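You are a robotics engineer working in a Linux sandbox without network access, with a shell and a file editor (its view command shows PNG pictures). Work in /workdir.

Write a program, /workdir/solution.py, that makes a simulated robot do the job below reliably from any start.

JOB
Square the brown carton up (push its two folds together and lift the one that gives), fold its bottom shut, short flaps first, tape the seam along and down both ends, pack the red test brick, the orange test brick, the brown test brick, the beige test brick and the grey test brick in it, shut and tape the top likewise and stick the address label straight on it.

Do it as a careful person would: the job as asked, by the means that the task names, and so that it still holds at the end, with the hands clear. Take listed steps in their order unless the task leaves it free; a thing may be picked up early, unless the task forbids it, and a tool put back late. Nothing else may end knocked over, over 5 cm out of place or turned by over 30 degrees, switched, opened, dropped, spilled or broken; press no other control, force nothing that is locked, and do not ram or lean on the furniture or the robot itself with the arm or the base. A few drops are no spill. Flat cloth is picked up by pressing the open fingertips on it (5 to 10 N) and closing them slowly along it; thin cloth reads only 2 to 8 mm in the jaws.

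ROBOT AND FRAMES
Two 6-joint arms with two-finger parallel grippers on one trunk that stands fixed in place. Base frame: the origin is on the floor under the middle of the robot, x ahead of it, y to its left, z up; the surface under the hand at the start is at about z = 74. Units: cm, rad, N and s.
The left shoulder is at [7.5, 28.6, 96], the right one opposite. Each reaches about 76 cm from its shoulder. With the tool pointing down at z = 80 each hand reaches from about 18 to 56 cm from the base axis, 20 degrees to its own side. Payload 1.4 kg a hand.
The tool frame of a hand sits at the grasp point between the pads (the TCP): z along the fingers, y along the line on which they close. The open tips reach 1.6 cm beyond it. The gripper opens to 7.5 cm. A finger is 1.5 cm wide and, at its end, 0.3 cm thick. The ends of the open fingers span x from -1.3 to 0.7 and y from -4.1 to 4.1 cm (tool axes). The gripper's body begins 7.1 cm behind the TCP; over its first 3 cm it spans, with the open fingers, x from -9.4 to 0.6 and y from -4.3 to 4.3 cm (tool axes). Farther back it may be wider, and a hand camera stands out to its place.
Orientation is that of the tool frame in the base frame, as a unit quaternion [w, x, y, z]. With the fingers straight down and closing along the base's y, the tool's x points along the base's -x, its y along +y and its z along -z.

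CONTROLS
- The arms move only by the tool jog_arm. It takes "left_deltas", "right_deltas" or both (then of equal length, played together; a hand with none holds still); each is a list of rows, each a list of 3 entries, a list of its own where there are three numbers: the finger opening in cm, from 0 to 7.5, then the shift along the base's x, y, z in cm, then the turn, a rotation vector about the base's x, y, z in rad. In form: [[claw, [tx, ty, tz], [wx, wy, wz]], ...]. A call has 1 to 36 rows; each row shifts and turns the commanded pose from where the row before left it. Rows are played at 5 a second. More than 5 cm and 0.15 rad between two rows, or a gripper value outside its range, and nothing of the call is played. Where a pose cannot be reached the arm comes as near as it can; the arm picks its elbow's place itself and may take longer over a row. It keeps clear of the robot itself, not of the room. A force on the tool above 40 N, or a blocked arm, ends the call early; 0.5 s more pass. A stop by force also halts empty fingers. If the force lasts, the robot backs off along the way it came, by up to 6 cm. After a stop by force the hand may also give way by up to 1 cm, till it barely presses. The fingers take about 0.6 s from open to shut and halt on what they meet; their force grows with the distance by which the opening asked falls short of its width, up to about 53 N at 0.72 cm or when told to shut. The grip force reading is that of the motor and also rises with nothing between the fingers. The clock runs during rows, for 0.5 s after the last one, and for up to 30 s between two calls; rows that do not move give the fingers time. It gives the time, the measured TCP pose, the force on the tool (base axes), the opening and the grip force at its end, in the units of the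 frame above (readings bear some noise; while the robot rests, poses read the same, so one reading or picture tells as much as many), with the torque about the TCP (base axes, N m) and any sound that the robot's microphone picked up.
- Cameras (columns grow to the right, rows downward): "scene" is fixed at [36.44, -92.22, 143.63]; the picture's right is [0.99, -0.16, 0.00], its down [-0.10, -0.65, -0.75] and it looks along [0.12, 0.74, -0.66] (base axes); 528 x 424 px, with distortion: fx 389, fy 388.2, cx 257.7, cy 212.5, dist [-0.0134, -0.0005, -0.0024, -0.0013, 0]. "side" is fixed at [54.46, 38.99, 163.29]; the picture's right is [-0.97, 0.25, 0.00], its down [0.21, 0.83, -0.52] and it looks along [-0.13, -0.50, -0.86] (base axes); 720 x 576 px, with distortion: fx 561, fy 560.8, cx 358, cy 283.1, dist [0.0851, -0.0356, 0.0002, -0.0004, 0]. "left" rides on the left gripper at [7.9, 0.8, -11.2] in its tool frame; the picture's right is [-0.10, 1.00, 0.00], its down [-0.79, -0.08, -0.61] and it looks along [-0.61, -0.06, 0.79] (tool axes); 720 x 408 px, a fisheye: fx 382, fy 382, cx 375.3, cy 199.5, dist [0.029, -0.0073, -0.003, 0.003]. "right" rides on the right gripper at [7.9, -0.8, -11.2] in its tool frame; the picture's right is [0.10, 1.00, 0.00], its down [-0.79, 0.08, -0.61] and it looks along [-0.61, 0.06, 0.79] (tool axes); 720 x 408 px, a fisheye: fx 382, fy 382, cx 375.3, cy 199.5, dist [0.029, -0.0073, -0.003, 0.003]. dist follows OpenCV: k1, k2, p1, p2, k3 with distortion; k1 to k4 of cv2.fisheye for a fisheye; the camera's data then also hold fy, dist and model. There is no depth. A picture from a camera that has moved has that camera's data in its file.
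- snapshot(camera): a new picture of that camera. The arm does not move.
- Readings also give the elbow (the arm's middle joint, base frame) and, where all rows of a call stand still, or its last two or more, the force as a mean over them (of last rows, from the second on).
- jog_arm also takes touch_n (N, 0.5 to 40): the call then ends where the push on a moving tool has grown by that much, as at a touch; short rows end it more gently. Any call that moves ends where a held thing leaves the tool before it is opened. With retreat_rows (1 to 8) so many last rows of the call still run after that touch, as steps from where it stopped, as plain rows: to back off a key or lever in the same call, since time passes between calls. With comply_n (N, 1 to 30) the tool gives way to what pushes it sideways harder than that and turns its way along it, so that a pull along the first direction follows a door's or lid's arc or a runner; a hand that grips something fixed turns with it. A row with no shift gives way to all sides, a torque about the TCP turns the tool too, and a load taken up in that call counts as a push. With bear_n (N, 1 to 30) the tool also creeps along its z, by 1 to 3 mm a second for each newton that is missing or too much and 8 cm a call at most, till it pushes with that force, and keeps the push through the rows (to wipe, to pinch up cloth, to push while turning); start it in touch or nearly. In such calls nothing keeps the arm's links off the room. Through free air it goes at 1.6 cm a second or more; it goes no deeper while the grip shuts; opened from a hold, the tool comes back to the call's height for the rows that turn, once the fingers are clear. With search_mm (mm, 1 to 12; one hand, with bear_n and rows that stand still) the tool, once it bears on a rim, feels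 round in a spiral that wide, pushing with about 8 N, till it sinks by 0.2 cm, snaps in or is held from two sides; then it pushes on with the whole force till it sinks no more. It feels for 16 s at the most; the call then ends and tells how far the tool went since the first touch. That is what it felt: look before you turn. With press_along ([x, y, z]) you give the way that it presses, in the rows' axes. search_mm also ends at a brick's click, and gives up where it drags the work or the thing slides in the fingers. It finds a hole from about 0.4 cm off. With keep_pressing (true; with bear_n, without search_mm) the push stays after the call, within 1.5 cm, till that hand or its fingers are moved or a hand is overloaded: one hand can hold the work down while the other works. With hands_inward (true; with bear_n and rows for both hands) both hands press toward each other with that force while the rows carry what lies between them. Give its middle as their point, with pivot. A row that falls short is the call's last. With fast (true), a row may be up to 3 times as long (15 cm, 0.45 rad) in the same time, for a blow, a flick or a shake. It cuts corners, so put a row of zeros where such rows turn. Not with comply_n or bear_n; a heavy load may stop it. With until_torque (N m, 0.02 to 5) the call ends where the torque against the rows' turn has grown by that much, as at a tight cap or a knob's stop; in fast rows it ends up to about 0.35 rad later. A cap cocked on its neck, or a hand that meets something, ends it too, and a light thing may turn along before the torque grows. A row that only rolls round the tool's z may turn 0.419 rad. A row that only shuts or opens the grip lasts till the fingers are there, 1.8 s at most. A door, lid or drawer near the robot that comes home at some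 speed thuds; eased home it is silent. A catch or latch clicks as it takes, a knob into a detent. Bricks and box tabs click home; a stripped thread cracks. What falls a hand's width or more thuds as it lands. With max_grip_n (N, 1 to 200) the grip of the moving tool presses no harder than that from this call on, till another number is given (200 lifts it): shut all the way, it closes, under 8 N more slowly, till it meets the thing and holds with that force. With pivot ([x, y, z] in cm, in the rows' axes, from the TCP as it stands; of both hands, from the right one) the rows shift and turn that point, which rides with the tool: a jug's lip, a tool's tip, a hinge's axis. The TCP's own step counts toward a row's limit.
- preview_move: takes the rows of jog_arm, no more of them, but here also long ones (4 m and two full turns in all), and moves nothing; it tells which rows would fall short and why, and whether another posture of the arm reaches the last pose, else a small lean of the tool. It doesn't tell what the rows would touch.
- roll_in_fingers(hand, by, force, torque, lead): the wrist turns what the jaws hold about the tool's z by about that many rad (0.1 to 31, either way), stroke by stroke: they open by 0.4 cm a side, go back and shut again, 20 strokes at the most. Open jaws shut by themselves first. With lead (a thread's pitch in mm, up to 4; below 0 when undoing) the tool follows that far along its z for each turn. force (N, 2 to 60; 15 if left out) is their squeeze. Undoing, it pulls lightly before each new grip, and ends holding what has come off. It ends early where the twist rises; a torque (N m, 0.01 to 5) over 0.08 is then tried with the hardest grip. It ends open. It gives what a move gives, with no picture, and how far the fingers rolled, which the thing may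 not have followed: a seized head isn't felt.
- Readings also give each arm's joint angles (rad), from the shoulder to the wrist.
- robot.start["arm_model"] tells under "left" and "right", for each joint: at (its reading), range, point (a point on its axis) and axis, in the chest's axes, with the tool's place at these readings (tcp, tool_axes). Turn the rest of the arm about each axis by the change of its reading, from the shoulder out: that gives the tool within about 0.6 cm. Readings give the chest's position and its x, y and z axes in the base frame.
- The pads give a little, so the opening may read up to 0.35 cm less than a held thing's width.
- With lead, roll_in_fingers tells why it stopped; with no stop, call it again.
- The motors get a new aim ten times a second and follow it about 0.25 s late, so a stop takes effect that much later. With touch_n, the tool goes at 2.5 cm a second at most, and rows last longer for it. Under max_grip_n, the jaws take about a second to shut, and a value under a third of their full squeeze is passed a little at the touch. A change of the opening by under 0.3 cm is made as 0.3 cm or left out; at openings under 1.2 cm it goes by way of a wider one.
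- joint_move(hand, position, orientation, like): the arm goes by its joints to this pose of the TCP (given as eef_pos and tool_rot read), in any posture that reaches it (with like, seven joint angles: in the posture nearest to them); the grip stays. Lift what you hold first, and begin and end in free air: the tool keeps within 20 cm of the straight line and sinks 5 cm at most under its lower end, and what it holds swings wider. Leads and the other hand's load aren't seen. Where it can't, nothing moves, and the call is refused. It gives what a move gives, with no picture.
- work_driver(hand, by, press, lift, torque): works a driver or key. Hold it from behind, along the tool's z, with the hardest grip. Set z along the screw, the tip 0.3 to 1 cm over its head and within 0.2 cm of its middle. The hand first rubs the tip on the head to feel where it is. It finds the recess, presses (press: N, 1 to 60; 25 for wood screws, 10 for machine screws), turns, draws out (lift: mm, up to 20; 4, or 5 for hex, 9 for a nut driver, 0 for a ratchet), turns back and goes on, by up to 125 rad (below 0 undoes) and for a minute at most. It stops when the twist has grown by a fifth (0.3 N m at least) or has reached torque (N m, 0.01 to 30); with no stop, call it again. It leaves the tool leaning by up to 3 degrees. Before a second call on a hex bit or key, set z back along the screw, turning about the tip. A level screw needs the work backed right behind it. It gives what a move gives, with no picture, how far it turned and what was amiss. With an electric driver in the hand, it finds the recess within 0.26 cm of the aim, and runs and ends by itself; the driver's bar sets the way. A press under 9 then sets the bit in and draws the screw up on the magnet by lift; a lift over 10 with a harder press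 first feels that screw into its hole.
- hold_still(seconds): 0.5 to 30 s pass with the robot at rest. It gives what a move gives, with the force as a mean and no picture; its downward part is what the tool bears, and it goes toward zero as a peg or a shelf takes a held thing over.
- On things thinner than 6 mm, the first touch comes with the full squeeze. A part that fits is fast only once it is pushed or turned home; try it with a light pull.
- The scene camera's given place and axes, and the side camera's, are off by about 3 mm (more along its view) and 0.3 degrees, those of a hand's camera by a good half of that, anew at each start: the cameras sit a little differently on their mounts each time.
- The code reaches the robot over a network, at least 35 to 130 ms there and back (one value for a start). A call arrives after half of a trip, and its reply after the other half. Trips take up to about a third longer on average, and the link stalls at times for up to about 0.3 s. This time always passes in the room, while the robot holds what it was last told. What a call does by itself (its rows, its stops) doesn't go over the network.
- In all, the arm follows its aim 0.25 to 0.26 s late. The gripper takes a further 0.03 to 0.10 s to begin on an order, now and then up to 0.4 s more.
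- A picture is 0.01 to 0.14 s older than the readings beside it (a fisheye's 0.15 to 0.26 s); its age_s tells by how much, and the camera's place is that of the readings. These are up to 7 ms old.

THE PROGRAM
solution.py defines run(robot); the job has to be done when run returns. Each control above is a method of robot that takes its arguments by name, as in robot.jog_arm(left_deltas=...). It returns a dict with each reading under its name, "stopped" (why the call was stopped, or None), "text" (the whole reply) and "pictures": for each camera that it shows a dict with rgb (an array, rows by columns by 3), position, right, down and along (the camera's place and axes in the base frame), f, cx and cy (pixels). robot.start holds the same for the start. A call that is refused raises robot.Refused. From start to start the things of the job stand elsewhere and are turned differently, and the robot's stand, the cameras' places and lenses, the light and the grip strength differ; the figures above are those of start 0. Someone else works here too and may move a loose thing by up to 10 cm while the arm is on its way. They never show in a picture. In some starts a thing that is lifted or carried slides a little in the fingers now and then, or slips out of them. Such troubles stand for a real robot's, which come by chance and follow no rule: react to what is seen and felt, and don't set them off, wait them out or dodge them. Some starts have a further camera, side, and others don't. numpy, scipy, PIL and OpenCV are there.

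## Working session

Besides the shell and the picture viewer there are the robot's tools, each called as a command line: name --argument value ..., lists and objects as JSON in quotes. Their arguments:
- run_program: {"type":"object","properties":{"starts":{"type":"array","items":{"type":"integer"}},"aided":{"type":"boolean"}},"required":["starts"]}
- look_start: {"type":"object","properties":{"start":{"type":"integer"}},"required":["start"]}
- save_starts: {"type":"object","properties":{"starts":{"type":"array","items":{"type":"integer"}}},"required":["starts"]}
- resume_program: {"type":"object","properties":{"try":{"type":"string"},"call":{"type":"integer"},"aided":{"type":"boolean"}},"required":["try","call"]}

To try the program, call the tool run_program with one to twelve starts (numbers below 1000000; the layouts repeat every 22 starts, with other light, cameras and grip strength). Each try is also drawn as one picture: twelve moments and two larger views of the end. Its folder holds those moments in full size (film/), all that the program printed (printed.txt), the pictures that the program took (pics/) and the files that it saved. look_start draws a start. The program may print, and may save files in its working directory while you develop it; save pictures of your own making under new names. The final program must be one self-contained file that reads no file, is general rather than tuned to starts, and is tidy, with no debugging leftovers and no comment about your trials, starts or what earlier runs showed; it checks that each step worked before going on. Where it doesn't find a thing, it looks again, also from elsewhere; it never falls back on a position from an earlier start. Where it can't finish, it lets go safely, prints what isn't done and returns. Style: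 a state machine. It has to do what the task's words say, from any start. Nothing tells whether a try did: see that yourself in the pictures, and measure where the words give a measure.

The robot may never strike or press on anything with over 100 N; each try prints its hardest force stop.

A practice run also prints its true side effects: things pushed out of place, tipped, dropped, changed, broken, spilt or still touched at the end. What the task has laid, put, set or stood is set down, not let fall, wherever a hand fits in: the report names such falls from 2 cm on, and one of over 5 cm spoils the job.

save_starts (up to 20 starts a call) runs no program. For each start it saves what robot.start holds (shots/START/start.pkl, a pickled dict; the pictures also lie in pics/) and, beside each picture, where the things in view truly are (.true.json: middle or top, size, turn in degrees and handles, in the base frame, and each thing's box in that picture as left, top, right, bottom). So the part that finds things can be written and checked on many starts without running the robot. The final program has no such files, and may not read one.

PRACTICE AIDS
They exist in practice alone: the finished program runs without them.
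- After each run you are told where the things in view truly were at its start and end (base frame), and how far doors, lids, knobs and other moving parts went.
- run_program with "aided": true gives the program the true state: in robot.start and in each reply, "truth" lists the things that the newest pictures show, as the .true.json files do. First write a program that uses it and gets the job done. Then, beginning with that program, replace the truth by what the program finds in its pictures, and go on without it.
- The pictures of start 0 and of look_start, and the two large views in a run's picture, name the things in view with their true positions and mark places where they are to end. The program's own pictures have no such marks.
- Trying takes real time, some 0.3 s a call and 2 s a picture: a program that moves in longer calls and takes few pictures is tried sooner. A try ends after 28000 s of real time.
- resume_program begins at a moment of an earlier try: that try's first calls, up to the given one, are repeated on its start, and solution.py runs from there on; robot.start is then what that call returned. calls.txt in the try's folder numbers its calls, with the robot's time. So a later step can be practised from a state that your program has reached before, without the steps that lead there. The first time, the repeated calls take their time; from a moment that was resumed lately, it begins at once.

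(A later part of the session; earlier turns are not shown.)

```bash
cd /workdir && dev/ol 070_start154 220
```

```text
#198 t460 jog l p[ 42.  -19.2  96.3] F[-1.  3.  7.] w4.03 stops so far: 1 // stopped in row 5 (left hand): the arm was blocked (hand on something outside); the commanded pose is now the measured one
#199 t463 jog l p[ 39.9 -16.1  94.7] F[-4.  5.  8.] w3.99 stops so far: 1
== tape t463 from #199 real 10
#200 t464 jog r p[ 55.4 -46.1 112.3] F[ 0.  0. -6.] w2.18 stops so far: 1
#201 t465 jog r p[ 55.5 -45.5 114.1] F[-4.  1. -7.] w2.18 stops so far: 1
   TRUE #204 gun fit [ 0.13 -0.12 -0.1   0.24  0.45  0.27] 66/104 kbf 89; fbf 90; lbf 94; lw 88; rbf 90; carton [36.0, -28.6, 88.9] yaw -61.0 tilt 90; pe gun [55.5, -46.9, 108.0] yaw 103.0 tilt 91
   look [(202, 'scene'), (203, 'left'), (204, 'right')] (False,) False 138/275 [ 44.  -25.7  28.2  88.7  89.7  90.   90.6  85.8] moved [0. 0. 0.]
tape: the carton was not where it had been
== seek_carton t465 from #204 real 19
#205 t469 jog l p[ 40.2 -16.4  96.3] F[ 2. -3.  3.] w4.06 stops so far: 1
#206 t470 jog l p[ 37.9 -12.9  99.5] F[ 2. -4.  2.] w4.03 stops so far: 1
#207 t476 jog r p[ 46.8 -60.8  98.6] F[ 3. -3. -2.] w2.18 stops so far: 1
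#208 t480 jog r p[ 37.3 -66.9  78.6] F[-0. -2. -2.] w2.18 stops so far: 1
#209 t481 jog r p[ 36.8 -66.7  79.2] F[-5.  7. -4.] w2.18 stops so far: 1
#210 t484 jog r p[ 37.1 -66.9  76.7] F[-3.  4.  3.] w2.18 stops so far: 1
#211 t485 jog r p[ 36.8 -66.8  76.2] F[-1.  1.  2.] w5.97 stops so far: 1
#212 t487 jog r p[ 36.5 -66.2  83.2] F[-0.  0. -3.] w5.97 stops so far: 1
   look [(213, 'right')] gun_shape True 54/59 [ 43.1 -60.   31.3] moved [0.3 0.1 0.8]
#214 t490 jog l p[ 36.2   5.4 103.1] F[ 4. -3.  2.] w7.49 stops so far: 1
#215 t497 jog r p[ 30.  -49.9 103.1] F[ 1. -4.  3.] w7.49 stops so far: 1
#216 t498 hol l p[ 36.2   5.4 103.1] F[ 4. -3.  2.] w7.49 | r p[ 30.  -49.9 103.1] F[ 2. -4.  2.] w7.49 stops so far: 1
   look [(217, 'scene'), (218, 'left'), (219, 'right')] (False,) True 274/345 [ 42.9 -21.4  33.2  88.   53.1  36.5  53.9  85.8] moved [-1.   4.3  5. ]
== long_flaps t498 from #219 real 85
#220 t504 jog r p[ 32.8 -31.5 102.2] F[ 2. -4.  1.] w0.00 stops so far: 1
#221 t508 jog l p[35.6 -4.4 94.3] F[0. 1. 2.] w7.49 stops so far: 1
#222 t510 jog l p[36.2 -5.2 95.2] F[-2.  0. -2.] w7.49 | r p[ 32.8 -31.8 101.5] F[-2.  4. -2.] w0.00 stops so far: 1
#223 t510 jog l p[36.7 -5.3 96.4] F[-1. -0. -2.] w7.49 | r p[ 33.  -31.8 102.3] F[-1.  2. -3.] w0.00 stops so far: 1
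   look [(224, 'scene'), (225, 'right'), (226, 'left')] (False,) True 226/301 [ 43.  -21.3  33.3  88.   54.4  35.9  55.3  81.8] moved [0.1 0.  0.1]
#227 t514 jog l p[ 41.2 -11.8  96.4] F[-4.  4.  0.] w7.49 | r p[ 34.1 -31.4 101.5] F[-0. -3.  1.] w0.00 stops so far: 1
#228 t516 jog l p[ 41.3 -11.8  96. ] F[-2.  2.  1.] w0.26 stops so far: 1
   TRUE #228 pinched 0.26 kbf 55; fbf 51; lbf 94; lw 88; rbf 90; carton [36.3, -27.5, 87.7] yaw -55.0 tilt 90
#229 t517 jog l p[ 41.3 -11.8  96. ] F[-2.  2.  1.] w0.26 stops so far: 1
#230 t520 jog l p[ 41.4 -11.8  96. ] F[-2.  2.  1.] w0.26 | r p[ 40.1 -26.5  96.7] F[-6. -1. -1.] w0.00 stops so far: 1
   TRUE #230 follow [ 43.  -21.3  33.3] kbf 55; fbf 62; lbf 94; lw 88; rbf 90; carton [36.3, -27.5, 87.7] yaw -55.0 tilt 90
#231 t522 jog l p[ 41.4 -11.8  96. ] F[-2.  3.  1.] w0.26 | r p[ 40.5 -26.1  94.5] F[-1. -1. 13.] w0.00 stops so far: 1
   TRUE #231 follow [ 43.  -21.3  33.4] kbf 54; fbf 90; lbf 94; lw 88; rbf 91; carton [36.3, -27.4, 87.7] yaw -55.0 tilt 90
#232 t527 jog l p[ 40.6 -12.5  93.6] F[1. 0. 3.] w0.26 stops so far: 1
   TRUE #232 far 72 kbf 78; fbf 90; lbf 94; lw 88; rbf 90; carton [36.5, -27.4, 87.6] yaw -55.0 tilt 90
#233 t529 jog l p[ 41.9 -11.4  96.7] F[-1. -1. -5.] w0.26 stops so far: 1
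#234 t532 jog l p[ 39.  -12.9  97.3] F[-3.  4. -3.] w6.01 stops so far: 1
   TRUE #234 opened kbf 54; fbf 90; lbf 94; lw 88; rbf 90; carton [36.5, -27.4, 87.6] yaw -55.0 tilt 90
#235 t534 jog l p[ 40.6 -14.4  98.3] F[-4.  3. -1.] w6.01 stops so far: 1
#236 t536 jog l p[ 39.  -14.9  96.1] F[-2.  4.  1.] w5.02 stops so far: 1
#237 t537 jog l p[ 39.1 -15.   94.6] F[-2.  4.  2.] w4.03 stops so far: 1
#238 t538 jog l p[ 39.7 -15.3  94.3] F[-3.  5.  6.] w4.03 stops so far: 1
#239 t540 jog l p[ 39.8 -15.   94.2] F[-3.  2.  8.] w4.03 stops so far: 1
#240 t541 jog l p[ 39.2 -14.   94.4] F[-4.  5.  4.] w4.03 stops so far: 1
#241 t543 jog l p[ 39.2 -14.   94.4] F[-3.  4.  4.] w4.03 stops so far: 1
   TRUE #241 pressed kbf 90; fbf 90; lbf 94; lw 88; rbf 91; carton [36.6, -27.4, 87.6] yaw -55.0 tilt 90
#242 t545 jog r p[ 35.8 -38.3 104.1] F[-2.  4. -3.] w0.00 stops so far: 1
#243 t547 jog r p[ 30.3 -50.3 103. ] F[-1.  4. -3.] w7.42 stops so far: 1
   look [(244, 'scene'), (245, 'left'), (246, 'right')] (False,) True 263/295 [ 43.5 -22.7  34.5  88.4  90.3  83.7  90.6  90. ] moved [ 0.5 -1.3  1.1]
== tape t547 from #246 real 168
#247 t554 jog r p[ 37.2 -66.9  83.6] F[-3.  7.  0.] w6.04 stops so far: 1
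   look [(248, 'right')] gun_shape True 56/62 [ 43.  -60.3  30.8] moved [-0.2 -0.3 -0.5]
#249 t556 jog r p[ 37.2 -67.3  76.8] F[0. 0. 2.] w6.04 stops so far: 1
#250 t558 jog r p[ 37.1 -67.2  76.8] F[-2.  4.  3.] w2.18 stops so far: 1
#251 t560 jog r p[ 37.2 -67.2  79.8] F[ 0.  0. -6.] w2.18 stops so far: 1
#252 t566 jog r p[ 49.7 -57.8 103. ] F[ 5. -7. -3.] w2.18 stops so far: 1
#253 t571 jog r p[ 57.4 -41.3 114.7] F[ 7. -5.  0.] w2.18 stops so far: 1
#254 t572 jog r p[ 57.3 -41.2 114.3] F[ 5. -5. -0.] w2.18 stops so far: 1
   TRUE #257 gun fit [ 0.17  0.02 -0.11  0.71 -0.08  1.31] 69/108 kbf 90; fbf 90; lbf 94; lw 88; rbf 91; carton [36.5, -27.2, 87.8] yaw -55.0 tilt 90; pe gun [57.6, -42.5, 108.1] yaw 115.0 tilt 91
   look [(255, 'scene'), (256, 'left'), (257, 'right')] (False,) True 192/237 [ 43.5 -22.7  35.   88.5  81.   83.   87.7  61.7] moved [ 0.  -0.   0.6]
#258 t575 jog r p[ 58.2 -41.8 105.1] F[ 2. -1. -1.] w2.18 stops so far: 1
   #258 roll [-15.6  -5.8 107. ] -> [  0.  -15.6  -5.6] rips 0 true [  0.7 -15.8  -5.7] h 106 axis [ 0.   -0.01] F [ 1. -2. -1.] box [0.3 0.4] -0 left [0.4 8.8 1.3]
#259 t578 jog l p[ 39.2 -14.1  94.3] F[-3.  4. 16.] w4.03 | r p[ 57.2 -40.2 104.9] F[ 1. -1. -5.] w2.18 stops so far: 1
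   #259 roll [-13.6  -5.8 107. ] -> [  0.1 -13.9  -5.9] rips 0 true [  0.5 -14.4  -6.2] h 105 axis [-0.   -0.01] F [ 0. -1. -5.] box [0.4 0.2] -0 left [0.3 8.6 1.2]
#260 t580 jog r p[ 56.9 -39.9 104.8] F[ 5. -7. -2.] w2.18 stops so far: 1
   #260 roll [-13.6  -5.8 107. ] -> [ -0.3 -13.1  -5.8] rips 0 true [  0.2 -14.4  -6.1] h 104 axis [-0.01 -0.01] F [ 0. -9. -2.] box [0.4 0.2] -0 left [0.3 8.6 1.2]
#261 t585 jog r p[ 56.6 -39.7 110.1] F[ 0. -3. -9.] w2.21 heard: rip, rip // stops so far: 1
   #261 roll [-13.6  -0.3 107. ] -> [ -0.3 -13.4  -0.6] rips 2 true [  0.  -14.3  -1. ] h 103 axis [-0.01 -0.01] F [-2. -3. -9.] box [ 0.4 -0.2] -0 left [0.3 8.6 1.2]
#262 t588 jog l p[ 38.9 -13.5  94.6] F[ 4. -5.  6.] w4.03 | r p[ 56.1 -39.7 110.5] F[ 5. -5. -2.] w2.18 stops so far: 1
   #262 roll [-13.6  -0.3 105. ] -> [ -0.6 -13.9  -0.5] rips 2 true [ -0.2 -14.3  -0.8] h 103 axis [ 0.01 -0.  ] F [ 1. -7. -2.] box [0.3 0.1] -0 left [0.4 8.9 1.5]
#263 t591 jog r p[ 51.6 -32.7 115.3] F[ 6. -4.  0.] w2.18 stops so far: 1
   #263 roll [-11.2   2.2  88. ] -> [  0.2 -11.2   2.7] rips 2 true [  0.3 -11.5   2.5] h 87 axis [-0.   -0.02] F [ 3. -7.  0.] box [0.3 0.2] -0 left [0.4 8.8 1.5]
#264 t595 jog r p[ 51.  -32.2 114.1] F[-3.  1.  4.] w2.18 heard: rip // stops so far: 1
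   #264 roll [-11.2   1.4  86. ] -> [ -0.  -11.    1.3] rips 3 true [  0.5 -11.3   1.4] h 85 axis [-0.01 -0.02] F [-2.  3.  4.] box [0.2 0.2] -1 left [0.3 9.  1.4]
#265 t599 jog r p[ 45.1 -24.1 114.4] F[ 5. -3.  6.] w2.18 heard: rip, rip, rip // stops so far: 1
   #265 roll [-3.   1.4 80. ] -> [-0.  -3.2  1.5] rips 6 true [ 0.1 -3.7  1.5] h 78 axis [-0.01 -0.02] F [ 2. -5.  6.] box [0.2 0.2] -1 left [0.3 9.  1.4]
#266 t603 jog l p[43.8 -9.8 96.5] F[ 1. -1.  2.] w4.03 stops so far: 1
#267 t605 jog l p[43.8 -9.8 93.8] F[ 3. -3.  4.] w0.00 stops so far: 1
#268 t607 jog l p[43.8 -9.8 93.5] F[ 1. -3. 12.] w0.00 stops so far: 1
#269 t613 jog r p[ 36.4 -12.6 113.3] F[ 3. -0.  8.] w2.18 heard: rip, rip, rip, rip // stops so far: 1
#270 t618 jog r p[ 29.3  -2.6 110. ] F[ 1. -3.  3.] w2.18 heard: rip, rip, rip // stops so far: 1
   #270 roll [11.4  1.4 42. ] -> [-0.4 11.4  1.2] rips 13 true [-0.7 10.4  1.7] h 39 axis [-0.   -0.01] F [-1. -3.  3.] box [0.2 0.2] -1 left [5.4 8.8 1.2]
#271 t622 jog r p[ 27.2   0.5 107.8] F[-1.  1. -1.] w2.18 stops so far: 1
   #271 roll [14.2 -0.8 40. ] -> [-0.2 14.8 -0.8] rips 13 true [-0.4 14.3 -0.5] h 39 axis [-0.02 -0.02] F [ 0.  1. -1.] box [0.2 0.2] -1 left [5.4 8.8 1.2]
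#272 t624 jog l p[43.5 -9.6 93.5] F[ 4. -5. 10.] w0.00 | r p[ 27.7  -0.6 107.4] F[-2.  6. -2.] w2.18 stops so far: 1
   #272 roll [13.6 -0.8 40. ] -> [-0.6 13.6 -0.9] rips 13 true [-0.7 13.2 -0.7] h 38 axis [-0.01 -0.02] F [ 2.  6. -2.] box [0.2 0.2] -1 left [5.3 9.1 1.2]
#273 t629 jog r p[ 28.   -1.  102.3] F[-4.  4. -0.] w2.18 heard: rip, rip, rip // stops so far: 1
   #273 roll [13.6 -5.8 40. ] -> [-1.1 12.7 -5.8] rips 16 true [-0.6 13.  -5.6] h 38 axis [ 0.08 -0.02] F [-1.  6. -0.] box [ 0.8 -0.2] 3 left [5.3 9.2 1.2]
#274 t631 jog r p[ 30.   -3.4 104.8] F[-2.  4. -7.] w2.18 heard: snap // stops so far: 1
   #274 roll [13.6 -5.8 50. ] -> [-0.2 13.7 -5.7] rips 16 true [ 0.1 13.1 -5.7] h 49 axis [ 0.06 -0.04] F [ 0.  4. -7.] box [0.8 0.6] 3 left [5.3 9.2 1.2]
   TRUE #274 cut? Counter({'rip': 16, 'snap': 1}) kbf 90; fbf 90; lbf 93; lw 88; carton [37.2, -27.3, 87.6] yaw -52.0 tilt 90; pe gun [32.6, -7.4, 100.8] yaw -54.0 tilt 91
#275 t633 jog r p[ 28.6  -1.3 103.4] F[-0. -3. -4.] w2.18 stops so far: 1
   #275 roll [14.  -5.8 45. ] -> [ 0.  14.9 -6.2] rips 16 true [ 0.3 13.9 -6.2] h 45 axis [ 0.05 -0.03] F [-2. -3. -4.] box [0.8 0.6] 3 left [5.5 9.2 1.2]
#276 t635 jog l p[43.5 -9.6 94. ] F[-3.  1. -1.] w0.00 stops so far: 1
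#277 t638 jog l p[44.2 22.1 99.8] F[-4. -4. -1.] w7.49 stops so far: 1
#278 t642 jog r p[ 29.9  -3.4 108. ] F[ 1. -2. -8.] w2.18 stops so far: 1
   #278 roll [19.5 -4.8 70. ] -> [ 0.1 20.4 -4.7] rips 16 true [-2.5 20.3 -5. ] h 70 axis [-0.03 -0.03] F [-1. -3. -8.] box [ 1.9 -0.4] -2 left [22.9 36.6  7. ]
#279 t644 jog r p[ 29.1  -2.2 121.2] F[  1.  -5. -10.] w2.18 stops so far: 1
   #279 roll [19.5  9.  65. ] -> [-0.  20.4  8.7] rips 16 true [-2.7 20.4  8.5] h 65 axis [-0.03 -0.02] F [ -2.  -4. -10.] box [ 1.9 -0.4] -2 left [22.9 36.6  7. ]
   TRUE #279 rips Counter({'rip': 16, 'snap': 1}) kbf 90; fbf 90; lbf 93; lw 88; carton [38.2, -26.9, 87.6] yaw -57.0 tilt 90; pe gun [31.0, -5.5, 115.9] yaw -54.0 tilt 90
== stow_gun t644 from #280 real 355
#281 t651 jog r p[ 28.1 -54.  104.2] F[-2.  6. -7.] w2.18 stops so far: 1
#282 t656 jog r p[ 37.  -67.4  79.1] F[-4.  7. -2.] w2.18 stops so far: 1
#283 t657 jog r p[ 37.1 -67.   79.5] F[-2.  2. -5.] w2.18 stops so far: 1
#284 t660 jog r p[ 37.1 -67.2  76.8] F[-2.  3.  3.] w2.18 stops so far: 1
#285 t661 jog r p[ 36.9 -67.1  76.5] F[-1.  1.  2.] w5.97 stops so far: 1
#286 t663 jog r p[ 36.8 -66.7  83. ] F[-0. -0. -3.] w5.97 stops so far: 1
   look [(287, 'right')] gun_shape True 55/60 [ 43.1 -60.2  31.6] moved [0.1 0.  0.8]
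== lay_over t663 from #287 real 384
#288 t666 jog l p[ 37.4   4.2 105. ] F[ 1.  0. -3.] w7.49 stops so far: 1
#289 t672 jog r p[ 30.  -49.9 103.3] F[ 2. -4.  2.] w7.49 stops so far: 1
#290 t673 jog l p[ 37.3   4.  104.9] F[-1.  2.  2.] w7.49 stops so far: 1
#291 t674 jog l p[ 37.3   4.  103.6] F[-0.  0.  2.] w7.49 stops so far: 1
   look [(292, 'scene'), (293, 'left'), (294, 'right')] (False,) True 305/334 [ 45.4 -22.7  33.   88.4  88.1  84.5  88.2  90. ] moved [ 1.7  0.2 -2.1]
#295 t678 jog r p[ 48.  -40.4  88.2] F[-2.  1.  1.] w0.00 stops so far: 1
#296 t682 jog l p[ 32.2 -11.7  86.1] F[1. 1. 3.] w0.00 stops so far: 1
#297 t683 jog l p[ 31.7 -11.2  86.2] F[ 4. -3. -2.] w0.00 stops so far: 1
#298 t684 jog l p[ 32.  -11.4  88.2] F[ 1. -2. -3.] w0.00 stops so far: 1
#299 t688 jog l p[ 33.9 -13.8  88.6] F[-7. 10. -4.] w0.00 | r p[ 46.3 -37.5  88.2] F[ 6. -8. -1.] w0.00 stops so far: 1
   TRUE #299 squeezed 25.3 fbf 90; lbf 93; lw 88; rbf 90; carton [38.5, -27.2, 87.8] yaw -56.0 tilt 90
#301 t692 jog l p[ 40.  -13.8  98. ] F[-1.  9. -4.] w0.00 | r p[ 39.9 -40.9  96.6] F[-0. -9. -5.] w0.00 stops so far: 1
   TRUE #301 lifted kbf 90; fbf 90; lbf 92; lw 88; rbf 90; carton [39.9, -28.2, 98.7] yaw -87.0 tilt 172
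#303 t696 jog l p[ 46.1 -12.6  91.7] F[-5. 11.  2.] w0.00 | r p[ 46.4 -39.7  90.2] F[-2. -6.  2.] w0.00 stops so far: 1
   TRUE #303 lowered kbf 90; fbf 90; lbf 92; lw 88; rbf 90; carton [46.3, -26.9, 92.8] yaw -87.0 tilt 174
#305 t699 jog l p[45.  -9.4 90. ] F[ 5. -5. -2.] w0.00 | r p[ 46.8 -43.4  89.8] F[-4.  7.  0.] w0.00 stops so far: 1
#306 t702 jog l p[ 37.3   4.3 105.3] F[-1. -1. -3.] w7.49 stops so far: 1
   look [(307, 'left'), (308, 'scene')] lying_shape True 202/220 [ 46.1 -27.3   3.8  92. ] moved [ 0.1 -0.3 -2.2]
== stand_upright t702 from #308 real 442
   TRUE #308 way -1 -12 2 29 12 kbf 90; fbf 90; rbf 90; carton [46.1, -26.5, 91.5] yaw -86.0 tilt 180; pe gun [41.4, -62.9, 76.9] yaw 32.0 tilt 0
#309 t708 jog r p[ 32.2 -44.  104.6] F[ 3. -6.  5.] w7.49 stops so far: 1
#310 t712 jog r p[ 30.6 -23.7  98.8] F[-1.  0.  4.] w7.49 stops so far: 1
#311 t713 jog r p[ 30.5 -24.4  98.5] F[ 0.  1. -2.] w7.49 stops so far: 1
#312 t714 jog r p[ 30.9 -24.5  99.2] F[-0.  2. -3.] w7.49 stops so far: 1
   look [(313, 'left'), (314, 'scene')] lying_shape True 260/276 [ 46.1 -27.3   3.8  92.3] moved [ 0. -0.  0.]
#315 t716 jog r p[ 35.4 -25.1  92.6] F[-3.  0.  2.] w7.49 stops so far: 1
#316 t718 jog r p[ 35.9 -25.   96.4] F[ 2.  1. -3.] w0.26 stops so far: 1
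   TRUE #316 pinched 0.26 fbf 90; ftf -15; lbf 92; lw 88; rbf 90; carton [46.8, -26.6, 92.2] yaw -87.0 tilt 169
#317 t725 jog r p[ 52.8 -18.2  91.1] F[-8. -5. -1.] w0.26 stops so far: 1
   TRUE #317 stood fbf 90; ftf 6; lbf 90; lw 88; carton [54.1, -20.3, 79.5] yaw -62.0 tilt 90
#318 t726 jog r p[ 52.8 -18.2  91.3] F[-7. -2. -2.] w0.26 stops so far: 1
#319 t728 jog r p[ 52.9 -18.2  91.4] F[-5. -2. -0.] w5.02 stops so far: 1
#320 t729 jog r p[ 51.9 -17.9  98.1] F[4. 1. 1.] w5.02 stops so far: 1
#321 t737 jog r p[ 30.3 -50.6 103.6] F[ 3. -5.  4.] w7.49 stops so far: 1
#322 t738 jog l p[ 37.4   4.3 105.6] F[ 0. -0. -1.] w7.49 stops so far: 1
#323 t739 hol l p[ 37.4   4.3 105.6] F[ 0. -0. -1.] w7.49 | r p[ 30.3 -50.6 103.6] F[ 2. -3.  2.] w7.49 stops so far: 1
   look [(324, 'scene'), (325, 'left'), (326, 'right')] (True,) True 303/339 [ 46.4 -24.9  28.1  92.3  -1.    1.6  -0.   -0.4] moved [1.9 1.1 0.1]
   TRUE #326 inspected lbf 90; lw 88; carton [53.9, -20.2, 79.2] yaw -61.0 tilt 90; pe gun [41.4, -62.9, 76.9] yaw 32.0 tilt 0
== pack t739 from #326 real 490
   TRUE #326 pack red (-1, -18, 2.0, 0) row 0 1.00 lbf 90; lw 88; carton [53.9, -20.2, 79.2] yaw -61.0 tilt 90; pe gun [41.4, -62.9, 76.9] yaw 32.0 tilt 0
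#327 t745 jog l p[ 32.   43.8 104.8] F[2. 1. 1.] w7.49 stops so far: 1
#328 t750 jog r p[32.  -9.2 83.8] F[ 1. -0.  2.] w6.50 stops so far: 1
#329 t751 jog r p[31.7 -9.3 83.6] F[3. 1. 0.] w6.50 stops so far: 1
< truncated lines 156-232 >
...1.] w4.19 stops so far: 1
#392 t869 jog r p[ 44.5 -29.6  79.2] F[0. 1. 1.] w4.19 stops so far: 1
#393 t871 jog r p[ 44.2 -29.7  78.3] F[-2.  1.  1.] w4.19 stops so far: 1
   TRUE #393 down [-4.4 -5.9 -7.7] kbf 90; fbf 90; lbf 90; rbf 90; carton [53.9, -20.2, 79.2] yaw -61.0 tilt 90
#395 t872 jog r p[ 44.3 -29.7  78.2] F[2. 1. 2.] w5.28 stops so far: 1
#396 t873 jog r p[ 44.9 -28.5  81.2] F[ 7. -0. -3.] w5.28 stops so far: 1
#397 t876 jog r p[ 47.  -23.7  99.8] F[5. 0. 3.] w5.28 stops so far: 1
== pack t876 from #397 real 700
#398 t882 jog r p[ 30.3 -50.2 103.9] F[ 0.  2. -3.] w7.49 stops so far: 1
   TRUE #398 pass beige left (1, 0, 0, 0, 0) 1.00 to [ 38.   0. 180.] 0.91 kbf 90; rbf 90; carton [53.8, -20.2, 79.2] yaw -61.0 tilt 90; pe gun [41.4, -62.9, 76.9] yaw 32.0 tilt 0
#399 t886 jog l p[36.8 11.7 84.1] F[-2.  1.  0.] w6.47 stops so far: 1
#400 t887 jog l p[36.9 11.7 83. ] F[1. 0. 2.] w6.47 stops so far: 1
#401 t888 jog l p[36.4 12.1 82.5] F[ 6. -3.  0.] w6.47 stops so far: 1
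   look [(402, 'left')] ('beige',) True 84/84 [36.1 12.  79.4] moved [-0.4  0.1 -0.6]
#403 t890 jog l p[35.8 12.3 76. ] F[ 2. -0.  2.] w6.47 stops so far: 1
#404 t892 jog l p[35.9 12.3 76. ] F[ 2. -1.  3.] w4.19 stops so far: 1
#405 t893 jog l p[35.6 12.6 80.1] F[-1.  2. -4.] w4.19 stops so far: 1
   TRUE #405 picked beige w4.19 lbf 90; lw 88; carton [53.8, -20.2, 79.2] yaw -61.0 tilt 90; pe gun [41.4, -62.9, 76.9] yaw 32.0 tilt 0
== set_brick t893 from #405 real 720
#406 t898 jog l p[38.1  0.7 80. ] F[-11.   9.  -1.] w4.19 stops so far: 1
#407 t899 jog l p[38.5 -0.  80.9] F[-5.  4. -2.] w4.19 stops so far: 1
#408 t900 jog l p[38.5 -0.2 77.8] F[ 2. -1.  1.] w4.19 stops so far: 1
#409 t902 jog l p[38.6 -0.2 76.4] F[0. 0. 2.] w4.19 stops so far: 1
#410 t903 jog l p[38.6 -0.2 76.4] F[ 3. -2.  0.] w6.47 stops so far: 1
#411 t905 jog l p[38.6 -0.2 83.4] F[ 0.  2. -2.] w6.47 stops so far: 1
== pack t905 from #411 real 738
   TRUE #411 pack beige (1, 4, -2.4, 0) row 1 0.91 kbf 90; fbf 90; lbf 90; lw 88; carton [53.8, -20.2, 79.2] yaw -61.0 tilt 90
#412 t910 jog l p[ 32.   43.3 104.6] F[2. 1. 1.] w7.49 stops so far: 1
#413 t918 jog r p[40.3  0.5 83.9] F[-10.  -9.   0.] w6.50 stops so far: 1
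   look [(414, 'right')] ('beige',) True 66/66 [ 39.2  -0.1 179.8] moved [ 1.2 -0.1 -0.2]
#415 t920 jog r p[41.8  0.6 77.6] F[-2. -1.  2.] w6.50 stops so far: 1
#416 t921 jog r p[41.7  0.4 77.4] F[-8. -5.  2.] w4.19 stops so far: 1
#417 t923 jog r p[41.6  0.2 81.2] F[-9. -5. -4.] w4.19 stops so far: 1
   TRUE #417 picked beige w4.19 kbf 90; fbf 90; lbf 90; lw 88; carton [53.8, -20.2, 79.2] yaw -61.0 tilt 90
== put_brick t923 from #417 real 760
#418 t930 jog r p[ 47.3 -25.7  98.6] F[ 6. -0.  0.] w4.19 stops so far: 1
#419 t930 jog r p[ 47.  -25.4  98.7] F[-1. -0. -4.] w4.19 stops so far: 1
   look [(420, 'right'), (421, 'scene')] (True,) True 198/206 [ 46.3 -25.1  28.4  92.5   0.1   0.    3.3   5.4] moved [-0.  -0.2  0.2]
   TRUE #421 held [ 0.28  0.05  0.01  0.22 -1.59  0.81] 48/51 fbf 90; lw 88; carton [53.8, -20.2, 79.2] yaw -61.0 tilt 90
#422 t934 jog r p[ 48.4 -21.6  82.1] F[ 5. -0. -1.] w4.19 stops so far: 1
#423 t935 jog r p[ 48.4 -21.5  79.2] F[ 0. -0.  2.] w4.19 stops so far: 1
#424 t936 jog r p[ 48.5 -21.5  78.5] F[-1. -1.  3.] w4.19 stops so far: 1
   TRUE #424 down [ 4.   4.2 -7.3] kbf 90; fbf 90; lbf 90; lw 88; rbf 90; carton [53.8, -20.2, 79.2] yaw -61.0 tilt 90
#426 t938 jog r p[ 48.7 -21.4  78.6] F[ 2. -0.  2.] w5.28 stops so far: 1
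#427 t939 jog r p[ 48.2 -22.1  81.8] F[ 5. -0. -2.] w5.28 stops so far: 1
#428 t941 jog r p[ 47.2 -25.1  99.5] F[ 8. -2.  0.] w5.28 stops so far: 1
== pack t941 from #428 real 791
#429 t947 jog r p[ 30.1 -49.8 103.9] F[ 4. -6.  4.] w7.49 stops so far: 1
   TRUE #429 pass grey left (-1, 0, 0, 0, 0) 1.00 to [38.  0.  0.] 1.00 kbf 90; rbf 90; carton [53.8, -20.2, 79.2] yaw -61.0 tilt 90; pe gun [41.4, -62.9, 76.9] yaw 32.0 tilt 0
#430 t952 jog l p[46.1  7.1 83.5] F[-8.  6. -1.] w6.47 stops so far: 1
#431 t953 jog l p[46.2  7.6 82.7] F[ 4. -2.  2.] w6.47 stops so far: 1
   look [(432, 'left')] ('grey',) True 84/84 [ 45.5   7.4 -55.1] moved [-0.5 -0.  -0.2]
#433 t956 jog l p[45.9  7.6 76.4] F[ 3. -1.  2.] w6.47 stops so far: 1
#434 t957 jog l p[45.8  7.6 76.4] F[-1.  1.  2.] w4.19 stops so far: 1
#435 t958 jog l p[45.6  7.7 79.8] F[ 3. -1. -5.] w4.19 stops so far: 1
   TRUE #435 picked grey w4.19 fbf 90; lbf 90; lw 88; carton [53.8, -20.2, 79.2] yaw -61.0 tilt 90
== set_brick t958 from #435 real 810
#436 t965 jog l p[38.3  0.4 80.4] F[-7.  5. -1.] w4.19 stops so far: 1
#437 t966 jog l p[38.6  0.1 80.8] F[-5.  6. -2.] w4.19 stops so far: 1
#438 t968 jog l p[38.8 -0.2 77.7] F[ 8. -4. -2.] w4.19 stops so far: 1
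#439 t969 jog l p[38.9 -0.2 76.6] F[-2.  2.  3.] w4.19 stops so far: 1
#440 t971 jog l p[38.9 -0.2 76.6] F[-2.  2.  1.] w6.47 stops so far: 1
#441 t972 jog l p[38.7 -0.2 83.3] F[-0.  1. -2.] w6.47 stops so far: 1
== pack t972 from #441 real 836
   TRUE #441 pack grey (-1, 4, -2.4, 0) row 1 1.00 kbf 90; fbf 90; lbf 90; lw 88; carton [53.8, -20.2, 79.2] yaw -61.0 tilt 90
#442 t977 jog l p[ 32.2  43.1 104.5] F[3. 0. 2.] w7.49 stops so far: 1
#443 t985 jog r p[40.2  1.1 84.2] F[ 0. -0.  1.] w6.47 stops so far: 1
#444 t986 jog r p[40.1  0.6 83.5] F[-2. -1.  1.] w6.47 stops so far: 1
   look [(445, 'right')] ('grey',) True 78/80 [39.3 -0.3  0.1] moved [ 1.3 -0.3  0.1]
#446 t988 jog r p[41.7  0.2 77.2] F[-0.  1.  2.] w6.47 stops so far: 1
#447 t990 jog r p[41.6 -0.  77. ] F[-5. -3.  2.] w4.19 stops so far: 1
#448 t991 jog r p[41.6 -0.3 80.6] F[-1. -1. -4.] w4.19 stops so far: 1
   TRUE #448 picked grey w4.19 kbf 90; fbf 90; lbf 90; lw 88; carton [53.8, -20.2, 79.2] yaw -61.0 tilt 90
== put_brick t991 from #448 real 859
#449 t997 jog r p[ 47.  -26.1  98.3] F[ 7. -1.  0.] w4.19 stops so far: 1
#450 t998 jog r p[ 47.  -25.7  98.8] F[ 2. -1. -2.] w4.19 stops so far: 1
   look [(451, 'right'), (452, 'scene')] (True,) True 196/212 [ 46.1 -24.7  28.5  94.2  -0.6   1.6   2.6   0.8] moved [-0.1  0.4  0.1]
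   TRUE #452 held [ 0.13  0.02  0.38 -0.5  -0.86  0.09] 48/53 kbf 90; lw 88; carton [53.8, -20.2, 79.2] yaw -61.0 tilt 90
#453 t1001 jog r p[ 43.4 -24.   81.6] F[0. 0. 0.] w4.19 stops so far: 1
#454 t1002 jog r p[ 43.4 -24.   78.6] F[-0. -1. -0.] w4.19 stops so far: 1
#455 t1004 jog r p[ 43.5 -24.   77.7] F[ 1. -1.  0.] w4.19 stops so far: 1
   TRUE #455 down [-2.1  4.2 -8.3] kbf 90; fbf 90; lbf 90; lw 88; rbf 90; carton [53.8, -20.2, 79.2] yaw -61.0 tilt 90
#457 t1006 jog r p[ 43.4 -23.9  77.6] F[-0. -0.  0.] w5.28 stops so far: 1
#458 t1007 jog r p[ 43.5 -24.1  81. ] F[-1.  1. -2.] w5.28 stops so far: 1
#459 t1010 jog r p[ 47.3 -24.8  99.2] F[ 4.  1. -0.] w5.28 stops so far: 1
== pack t1010 from #459 real 892
== short_flaps t1010 from #459 real 892
#460 t1012 jog r p[ 53.3 -38.9  92.5] F[-0.  1.  2.] w0.00 stops so far: 1
#461 t1018 jog l p[39.1 -9.8 91.1] F[ 0. -0.  2.] w0.00 stops so far: 1
#462 t1019 jog l p[38.6 -9.3 90.3] F[ 2. -0.  3.] w0.00 | r p[ 53.2 -38.9  92.1] F[-5.  2. -0.] w0.00 stops so far: 1
   look [(463, 'scene'), (464, 'right'), (465, 'left')] (True,) True 230/257 [ 45.9 -25.1  28.4  92.7   0.1  -5.1   3.5   1.5] moved [-0.2 -0.4 -0.1]
#466 t1025 jog l p[ 44.  -18.3  84.7] F[-6.  7.  8.] w0.00 | r p[ 48.6 -30.   87.2] F[-0. -2.  5.] w0.00 stops so far: 1
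   TRUE #466 both lbf 90; ltf 92; lw 88; rtf 77; carton [54.5, -20.7, 79.2] yaw -63.0 tilt 90
#467 t1027 jog r p[ 49.2 -31.1  81.9] F[-6.  1.  3.] w0.00 stops so far: 1
#468 t1036 hol l p[ 44.  -18.3  84.7] F[-5.  7.  7.] w0.00 | r p[ 49.2 -31.1  81.9] F[-6.  1.  3.] w0.00 stops so far: 1
   TRUE #468 right over kbf 90; lbf 90; ltf 92; lw 88; rbf 90; rtf 128; carton [54.5, -20.7, 79.2] yaw -63.0 tilt 90
#469 t1038 jog l p[ 41.5 -15.1  90. ] F[ 4. -4. -2.] w0.00 | r p[ 48.4 -30.3  88.9] F[-0.  0. -2.] w0.00 stops so far: 1
#470 t1040 jog l p[ 40.  -12.3  80.9] F[-3.  4.  3.] w0.00 stops so far: 1
#471 t1043 jog r p[ 41.1 -17.   91.4] F[-2.  1.  3.] w0.00 stops so far: 1
#472 t1047 jog r p[ 41.2 -17.9  82.7] F[-4. -2.  9.] w0.00 stops so far: 1
#473 t1055 hol l p[ 40.  -12.4  80.9] F[-2.  2.  3.] w0.00 | r p[ 41.2 -18.   82.6] F[-4. -3.  9.] w0.00 stops so far: 1
   TRUE #473 left over kbf 90; fbf 90; lbf 90; ltf 133; lw 88; carton [54.5, -20.7, 79.2] yaw -63.0 tilt 90
#474 t1057 jog r p[ 42.4 -18.7  89.3] F[ 6. -1. -2.] w0.00 stops so far: 1
#475 t1059 jog l p[37.  -7.3 86. ] F[ 1. -2. -4.] w0.00 | r p[ 42.1 -18.8  98.2] F[-1. -2. -4.] w0.00 stops so far: 1
#476 t1066 jog r p[ 30.2 -50.2 102.8] F[ 2. -2.  2.] w7.49 stops so far: 1
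#477 t1071 jog l p[ 37.    4.2 104.4] F[-1. -1. -2.] w7.49 stops so far: 1
#478 t1072 hol l p[ 37.    4.2 104.4] F[-1. -1. -3.] w7.49 | r p[ 30.2 -50.1 102.8] F[ 2. -1.  1.] w7.49 stops so far: 1
   look [(479, 'scene'), (480, 'left'), (481, 'right')] (True,) True 313/329 [ 46.7 -25.2  26.3  92.8  -3.5  76.   -0.2  85.4] moved [ 0.8 -0.1 -2.1]
   TRUE #481 inspected lbf 90; ltf 80; lw 88; rtf 77; carton [54.5, -20.7, 79.2] yaw -63.0 tilt 90; pe gun [41.4, -62.9, 76.9] yaw 32.0 tilt 0
== long_flaps t1072 from #481 real 993
#482 t1076 jog r p[ 36.  -34.3  94.2] F[ 3. -4.  1.] w0.00 stops so far: 1
#483 t1079 jog l p[47.8 -5.2 91. ] F[ 4. -0.  2.] w7.49 stops so far: 1
#484 t1080 jog r p[ 35.8 -34.3  94.1] F[1. 2. 2.] w0.00 stops so far: 1
   look [(485, 'scene'), (486, 'right'), (487, 'left')] (True,) True 270/282 [ 46.7 -25.1  25.9  93.   -2.4  74.5  -0.2  83. ] moved [ 0.   0.2 -0.4]
#488 t1082 jog l p[ 51.4 -12.   90.8] F[-5.  4.  1.] w7.49 | r p[ 36.4 -33.7  92.8] F[-2. -0.  2.] w0.00 stops so far: 1
#489 t1084 jog l p[ 50.9 -12.1  90.1] F[-4.  4.  2.] w0.26 stops so far: 1
   TRUE #489 pinched 0.26 fbf 90; ftf -3; lbf 90; ltf 80; lw 88; rtf 77; carton [54.6, -20.8, 79.2] yaw -64.0 tilt 90
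#490 t1085 jog l p[ 50.8 -12.2  90.2] F[ 6. -2.  1.] w0.26 stops so far: 1
#491 t1089 jog l p[ 51.9 -11.6  90.2] F[5. 0. 2.] w0.26 | r p[ 43.5 -30.8  89.8] F[-12.  -7.  11.] w0.00 stops so far: 1
   TRUE #491 follow [ 48.6 -24.6  29.5] kbf 90; ktf 13; ltf 80; lw 90; rtf 78; carton [57.1, -19.3, 79.2] yaw -58.0 tilt 90
#492 t1091 jog l p[ 53.2 -10.4  90.1] F[-3.  3.  2.] w0.26 | r p[ 44.9 -30.6  86. ] F[-12.  -5.  14.] w0.00 stops so far: 1
   TRUE #492 follow [ 50.9 -23.5  33.4] kbf 90; ktf 13; ltf 80; lw 90; rtf 78; carton [58.7, -17.9, 79.2] yaw -55.0 tilt 90
#493 t1098 jog l p[ 49.9 -13.3  90.7] F[-5. 15. 14.] w2.31 stops so far: 1
   TRUE #493 far 72 kbf 90; ktf 13; ftf 18; lbf 90; ltf 82; lw 90; rtf 80; carton [58.5, -15.7, 79.2] yaw -31.0 tilt 90
#494 t1101 jog l p[ 51.3 -12.6  91.5] F[-1.  1. -1.] w0.89 stops so far: 1
#495 t1103 jog l p[ 49.7 -13.6  91.4] F[-1.  5. -1.] w6.01 stops so far: 1
   TRUE #495 opened kbf 90; ktf 10; ftf 14; lbf 90; ltf 81; lw 90; rtf 79; carton [59.9, -15.7, 79.2] yaw -36.0 tilt 90
#496 t1105 jog l p[ 51.2 -14.3  90.8] F[-5.  8.  2.] w5.97 stops so far: 1
#497 t1107 jog l p[ 51.4 -14.4  90.4] F[-1. 12.  6.] w5.05 stops so far: 1
#498 t1108 jog l p[ 52.1 -14.   88.6] F[-1. 11.  6.] w4.03 stops so far: 1
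#499 t1110 jog l p[ 51.9 -13.4  87.3] F[ 0. 10. 11.] w4.03 stops so far: 1
#500 t1112 jog l p[ 52.9 -12.6  87.8] F[1. 7. 8.] w3.96 stops so far: 2 // stopped in row 4 (left hand): the arm was blocked (hand on something outside); the commanded pose is now the measured one
#501 t1115 jog l p[ 49.8 -11.2  86.2] F[-3. 13.  5.] w4.03 stops so far: 2
#502 t1116 jog l p[ 49.9 -11.2  85.6] F[ 9.  2. 13.] w4.06 stops so far: 2
   TRUE #502 pressed kbf 90; ktf 10; ftf 9; lbf 90; ltf 98; lw 90; carton [60.0, -15.7, 79.2] yaw -35.0 tilt 90
#503 t1119 jog r p[ 45.7 -41.2  98.2] F[-4.  4. -2.] w0.00 stops so far: 2
#504 t1121 jog r p[ 32.2 -51.2 105. ] F[ 1. -0. -3.] w7.42 stops so far: 2
   look [(505, 'scene'), (506, 'left'), (507, 'right')] (True,) True 157/261 [ 54.4 -23.5  54.6  90.4  87.6  84.   87.2  90. ] moved [ 3.5  0.1 21.2]
== tape t1121 from #507 real 1124
#508 t1130 jog r p[ 39.7 -68.5  85.5] F[-4.  6. -0.] w6.04 stops so far: 2
#509 t1131 jog r p[ 37.  -66.6  83.8] F[-2.  6. -1.] w6.04 stops so far: 2
#510 t1132 jog r p[ 37.2 -66.9  83.7] F[ 3. -4. -1.] w6.04 stops so far: 2
   look [(511, 'right')] gun_shape True 58/63 [ 43.  -60.5  31.2] moved [-0.1 -0.3 -0.4]
#512 t1135 jog r p[ 37.2 -67.2  76.6] F[0. 1. 2.] w6.04 stops so far: 2
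#513 t1136 jog r p[ 37.2 -67.2  76.5] F[-2.  4.  2.] w2.18 stops so far: 2
#514 t1138 jog r p[ 37.2 -67.   79.7] F[ 2. -4. -7.] w2.18 stops so far: 2
   TRUE #514 travel right -6.1 via 0 fbf 90; ftf 9; lbf 90; ltf 98; lw 90; carton [59.9, -15.8, 79.2] yaw -35.0 tilt 90; pe gun [41.4, -62.8, 79.8] yaw 31.0 tilt 1
#515 t1146 jog r p[ 73.6 -34.7 107.2] F[-4.  1. -4.] w2.18 stops so far: 2
#516 t1147 jog r p[ 73.5 -35.6 105.8] F[-0.  0. -4.] w2.18 stops so far: 2
   TRUE #519 gun fit [ 0.06  0.25 -0.23  0.76 -0.33  1.65] 49/91 fbf 90; ftf 9; lbf 90; ltf 98; lw 90; carton [59.9, -15.8, 79.2] yaw -35.0 tilt 90; pe gun [74.7, -36.3, 99.8] yaw 54.0 tilt 101
   look [(517, 'scene'), (518, 'left'), (519, 'right')] (True,) True 127/186 [ 54.  -23.4  54.1  91.   84.9  84.   85.   88.9] moved [-0.4  0.  -0.5]
#520 t1152 jog r p[ 73.9 -36.3  97.8] F[-0.  0. -2.] w2.18 right hand out of reach, approached as far as the arm can: row 9 (row 9: the arm is stretched; short by 1.1 cm and 0.035 rad) // stops so far: 2
   #520 roll [-15.6  -5.8 107. ] -> [  3.9 -17.6  -5.3] rips 0 true [  3.4 -16.3  -5.3] h 100 axis [ 0.21 -0.15] F [ 0.  1. -2.] box [ 0.9 -0.4] 1 left [ 5.8 10.3  0.8]
tape: the taping was stopped
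== tape t1152 from #520 real 1215
   TRUE #520 travel right -5.4 via 1 fbf 90; ftf 9; lbf 90; ltf 98; lw 90; carton [59.9, -15.8, 79.2] yaw -35.0 tilt 90; pe gun [74.0, -36.3, 91.7] yaw 100.0 tilt 99
#521 t1156 jog r p[ 72.7 -35.3 107.2] F[-12.   3.  -5.] w2.18 stops so far: 2
#522 t1157 jog r p[ 73.5 -35.9 105. ] F[ 6. -1. -3.] w2.18 stops so far: 2
#523 t1158 jog r p[ 73.2 -35.8 104.6] F[ 6. -2. -5.] w2.18 stops so far: 2
   TRUE #526 gun fit [ 0.07  0.27 -0.22  0.94  0.19  1.67] 55/87 fbf 90; ftf 9; lbf 90; ltf 98; lw 90; carton [59.9, -15.8, 79.2] yaw -35.0 tilt 90; pe gun [74.1, -36.5, 98.4] yaw 66.0 tilt 99
   look [(524, 'scene'), (525, 'left'), (526, 'right')] (True,) True 126/189 [ 54.  -23.4  54.1  91.1  84.8  88.4  84.5  88.1] moved [0. 0. 0.]
#527 t1162 jog r p[ 74.  -36.3  97.1] F[-5.  2. -2.] w2.18 stops so far: 2
   #527 roll [-15.6  -5.8 107. ] -> [  3.9 -17.2  -5.9] rips 0 true [  3.6 -16.7  -6.1] h 99 axis [ 0.23 -0.15] F [-1.  5. -2.] box [ 0.9 -0.4] 1 left [ 5.8 10.3  0.7]
#528 t1165 jog l p[ 50.  -11.3  85.5] F[ 3.  4. 15.] w4.03 | r p[ 72.6 -35.5  96.4] F[-7. -0. -2.] w2.18 right hand out of reach, approached as far as the arm can: row 9 (row 9: the arm is stretched; short by 0.8 cm and 
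   #528 roll [-13.6  -5.8 107. ] -> [  2.9 -14.5  -6.2] rips 0 true [  2.6 -14.3  -6.4] h 102 axis [ 0.17 -0.13] F [-4.  6. -2.] box [ 0.9 -0.4] 1 left [ 6.  10.2  0.7]
tape: the taping was stopped
== END tape #528
```

View /workdir/runs/070_start154/film.png

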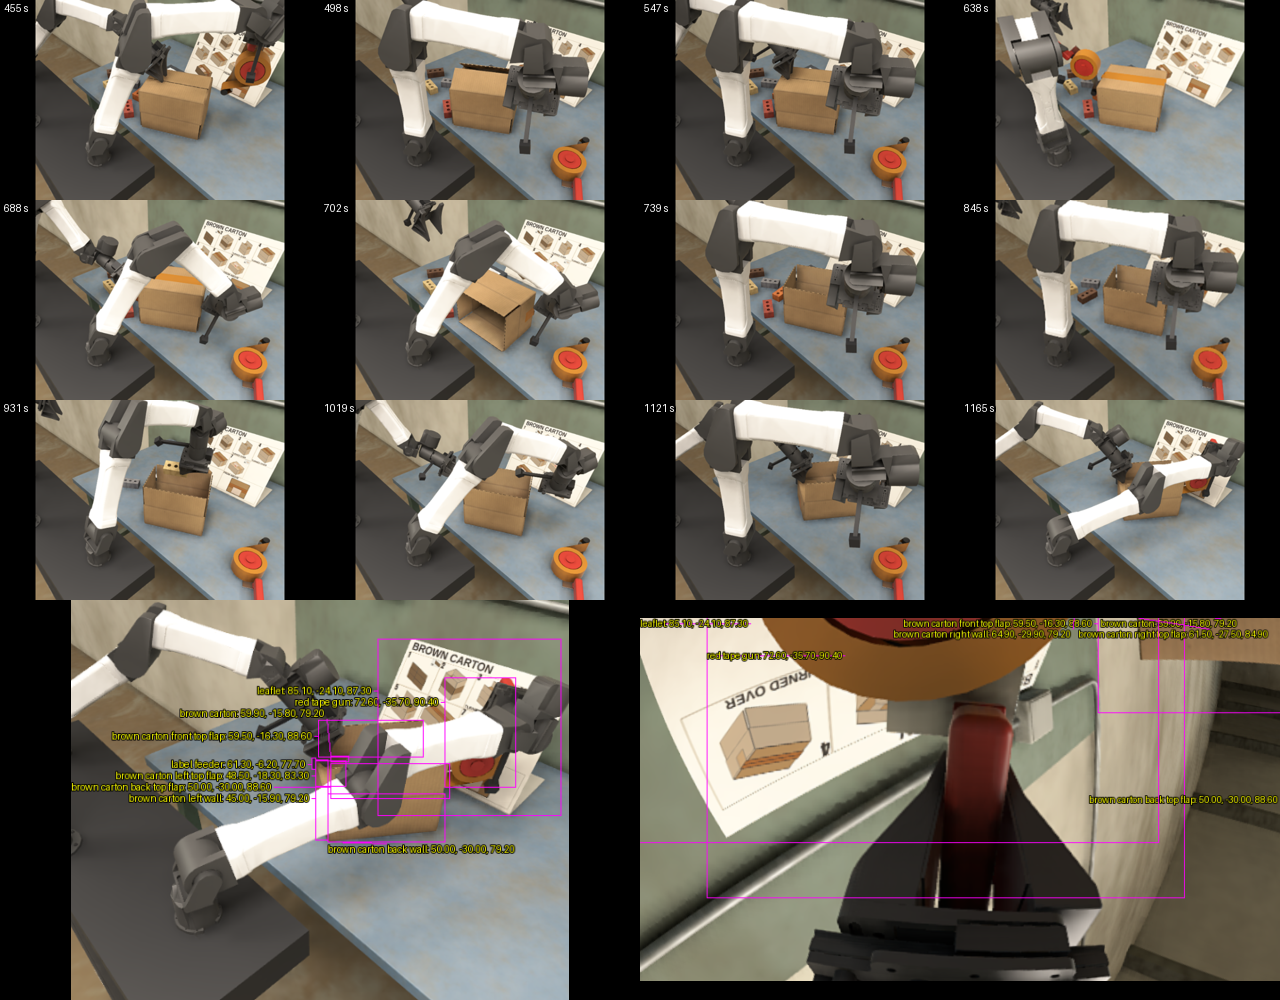

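```bash
cd /workdir && ls runs/070*/pics | grep png | tr '\n' ' '; cat > dev/ol <<'E'
#!/bin/bash
# print a try's log, trimmed: dev/ol 056_start88 [width] [from pattern] [to pattern]
cd /workdir; cat runs/$1/log.txt | sed -E 's/ ?stops so far: [0-9]+(, the hardest at [0-9]+ N)?( \/\/ )?/ /' | grep -v '^#[0-9]* t[0-9]* \(jog\|hol\) .* $' | sed -n "/${3:-.}/,${4:+/$4/}$([ -z "$4" ] && echo '$')p" | sed -E 's/; (pe gun|carton) \[[^]]*\] yaw [-0-9.]+ tilt 0//; s/\b(kbf|fbf|lbf|rbf) (89|90|91); //g' | cut -c1-${2:-200}
E
dev/ol 070_start154 170 "pack t739" "pack t876"
```

```text
240_scene.png 241_left.png 242_right.png 251_right.png 256_scene.png 257_left.png 258_right.png 263_scene.png 264_right.png 265_left.png 284_scene.png 285_left.png 286_right.png 288_right.png 295_scene.png 296_left.png 297_right.png 322_left.png 329_right.png 335_scene.png 336_left.png 337_right.png 343_scene.png 345_scene.png 347_scene.png 350_left.png 351_scene.png 356_left.png 357_scene.png 367_scene.png 368_left.png 369_right.png 373_right.png 381_right.png 382_scene.png 386_right.png 394_right.png 400_right.png 401_scene.png 405_right.png 412_left.png 427_right.png 433_right.png 434_scene.png 438_right.png 446_left.png 459_right.png 465_right.png 466_scene.png 470_right.png 477_left.png 491_right.png 497_right.png 498_scene.png 502_right.png 509_scene.png 510_right.png 511_left.png 525_scene.png 526_left.png 527_right.png 531_scene.png 532_right.png 533_left.png 551_scene.png 552_left.png 553_right.png 557_right.png 563_scene.png 564_left.png 565_right.png 570_scene.png 571_left.png 572_right.png 575_side.png == pack t739 from #326 real 490
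   TRUE #326 pack red (-1, -18, 2.0, 0) row 0 1.00 lw 88; carton [53.9, -20.2, 79.2] yaw -61.0 tilt 90
   look [(330, 'right')] ('red',) True 84/84 [32.9 -7.5 57.2] moved [ 0.1  0.2 -0.4]
   TRUE #333 picked red w4.19 lw 88; carton [53.9, -20.2, 79.2] yaw -61.0 tilt 90
== put_brick t756 from #333 real 509
   look [(338, 'right'), (339, 'scene')] (True,) True 204/218 [ 46.3 -25.   28.3  92.5  -0.3   0.5   2.9  11.1] moved [-0.1 -0.1  0.2]
   TRUE #339 held [-0.04 -0.02  0.06 -0.81  0.51 -0.13] 49/54 lw 88; carton [53.9, -20.2, 79.2] yaw -61.0 tilt 90
   TRUE #342 down [ 5.1 -5.9 -7.4] carton [53.9, -20.2, 79.2] yaw -61.0 tilt 90
== pack t780 from #346 real 550
   TRUE #346 pack orange (-1, -18, 2.0, 0) row 0 1.00 lw 88; carton [53.9, -20.2, 79.2] yaw -61.0 tilt 90
   TRUE #347 travel right 1.3 via 1 lw 88; carton [53.9, -20.2, 79.2] yaw -61.0 tilt 90
   look [(351, 'right')] ('orange',) True 84/84 [44.8 -3.2  9. ] moved [ 0.2 -0.1 -0.6]
   TRUE #354 picked orange w4.16 lw 88; carton [53.9, -20.2, 79.2] yaw -61.0 tilt 90
== put_brick t793 from #354 real 566
   look [(357, 'right'), (358, 'scene')] (True,) True 202/216 [ 46.3 -24.9  28.3  92.4  -0.7   0.    2.7  14.9] moved [ 0.   0.1 -0.1]
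   TRUE #358 held [ 0.25  0.01 -0.29 -0.65 -0.72 -0.39] 52/55 lw 88; carton [53.9, -20.2, 79.2] yaw -61.0 tilt 90
   TRUE #361 down [ 0.2 -5.9 -7.8] carton [53.9, -20.2, 79.2] yaw -61.0 tilt 90
== pack t812 from #365 real 601
   TRUE #366 pass brown left (-1, 0, 0, 0, 0) 1.00 to [38.  0.  0.] 1.00 carton [53.9, -20.2, 79.2] yaw -61.0 tilt 90
   look [(369, 'left')] ('brown',) True 77/79 [ 45.9  20.9 -30.1] moved [-0.2 -0.1 -0.2]
   TRUE #372 picked brown w4.19 lw 88; carton [53.9, -20.2, 79.2] yaw -61.0 tilt 90
== set_brick t829 from #372 real 623
== pack t840 from #379 real 641
   TRUE #379 pack brown (-1, -18, 2.0, 0) row 0 1.00 lw 88; carton [53.9, -20.2, 79.2] yaw -61.0 tilt 90
   look [(383, 'right')] ('brown',) True 83/84 [38.6  0.1  0.3] moved [0.6 0.1 0.3]
   TRUE #386 picked brown w4.19 lw 88; carton [53.9, -20.2, 79.2] yaw -61.0 tilt 90
== put_brick t857 from #386 real 662
   look [(389, 'right'), (390, 'scene')] (True,) True 206/215 [ 46.3 -24.9  28.2  92.5  -0.7   0.    2.3  13.9] moved [ 0.  0. -0.]
   TRUE #390 held [ 0.07  0.05  0.23 -1.01 -0.42 -0.69] 48/53 lw 88; carton [53.9, -20.2, 79.2] yaw -61.0 tilt 90
   TRUE #393 down [-4.4 -5.9 -7.7] carton [53.9, -20.2, 79.2] yaw -61.0 tilt 90
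== pack t876 from #397 real 700
```

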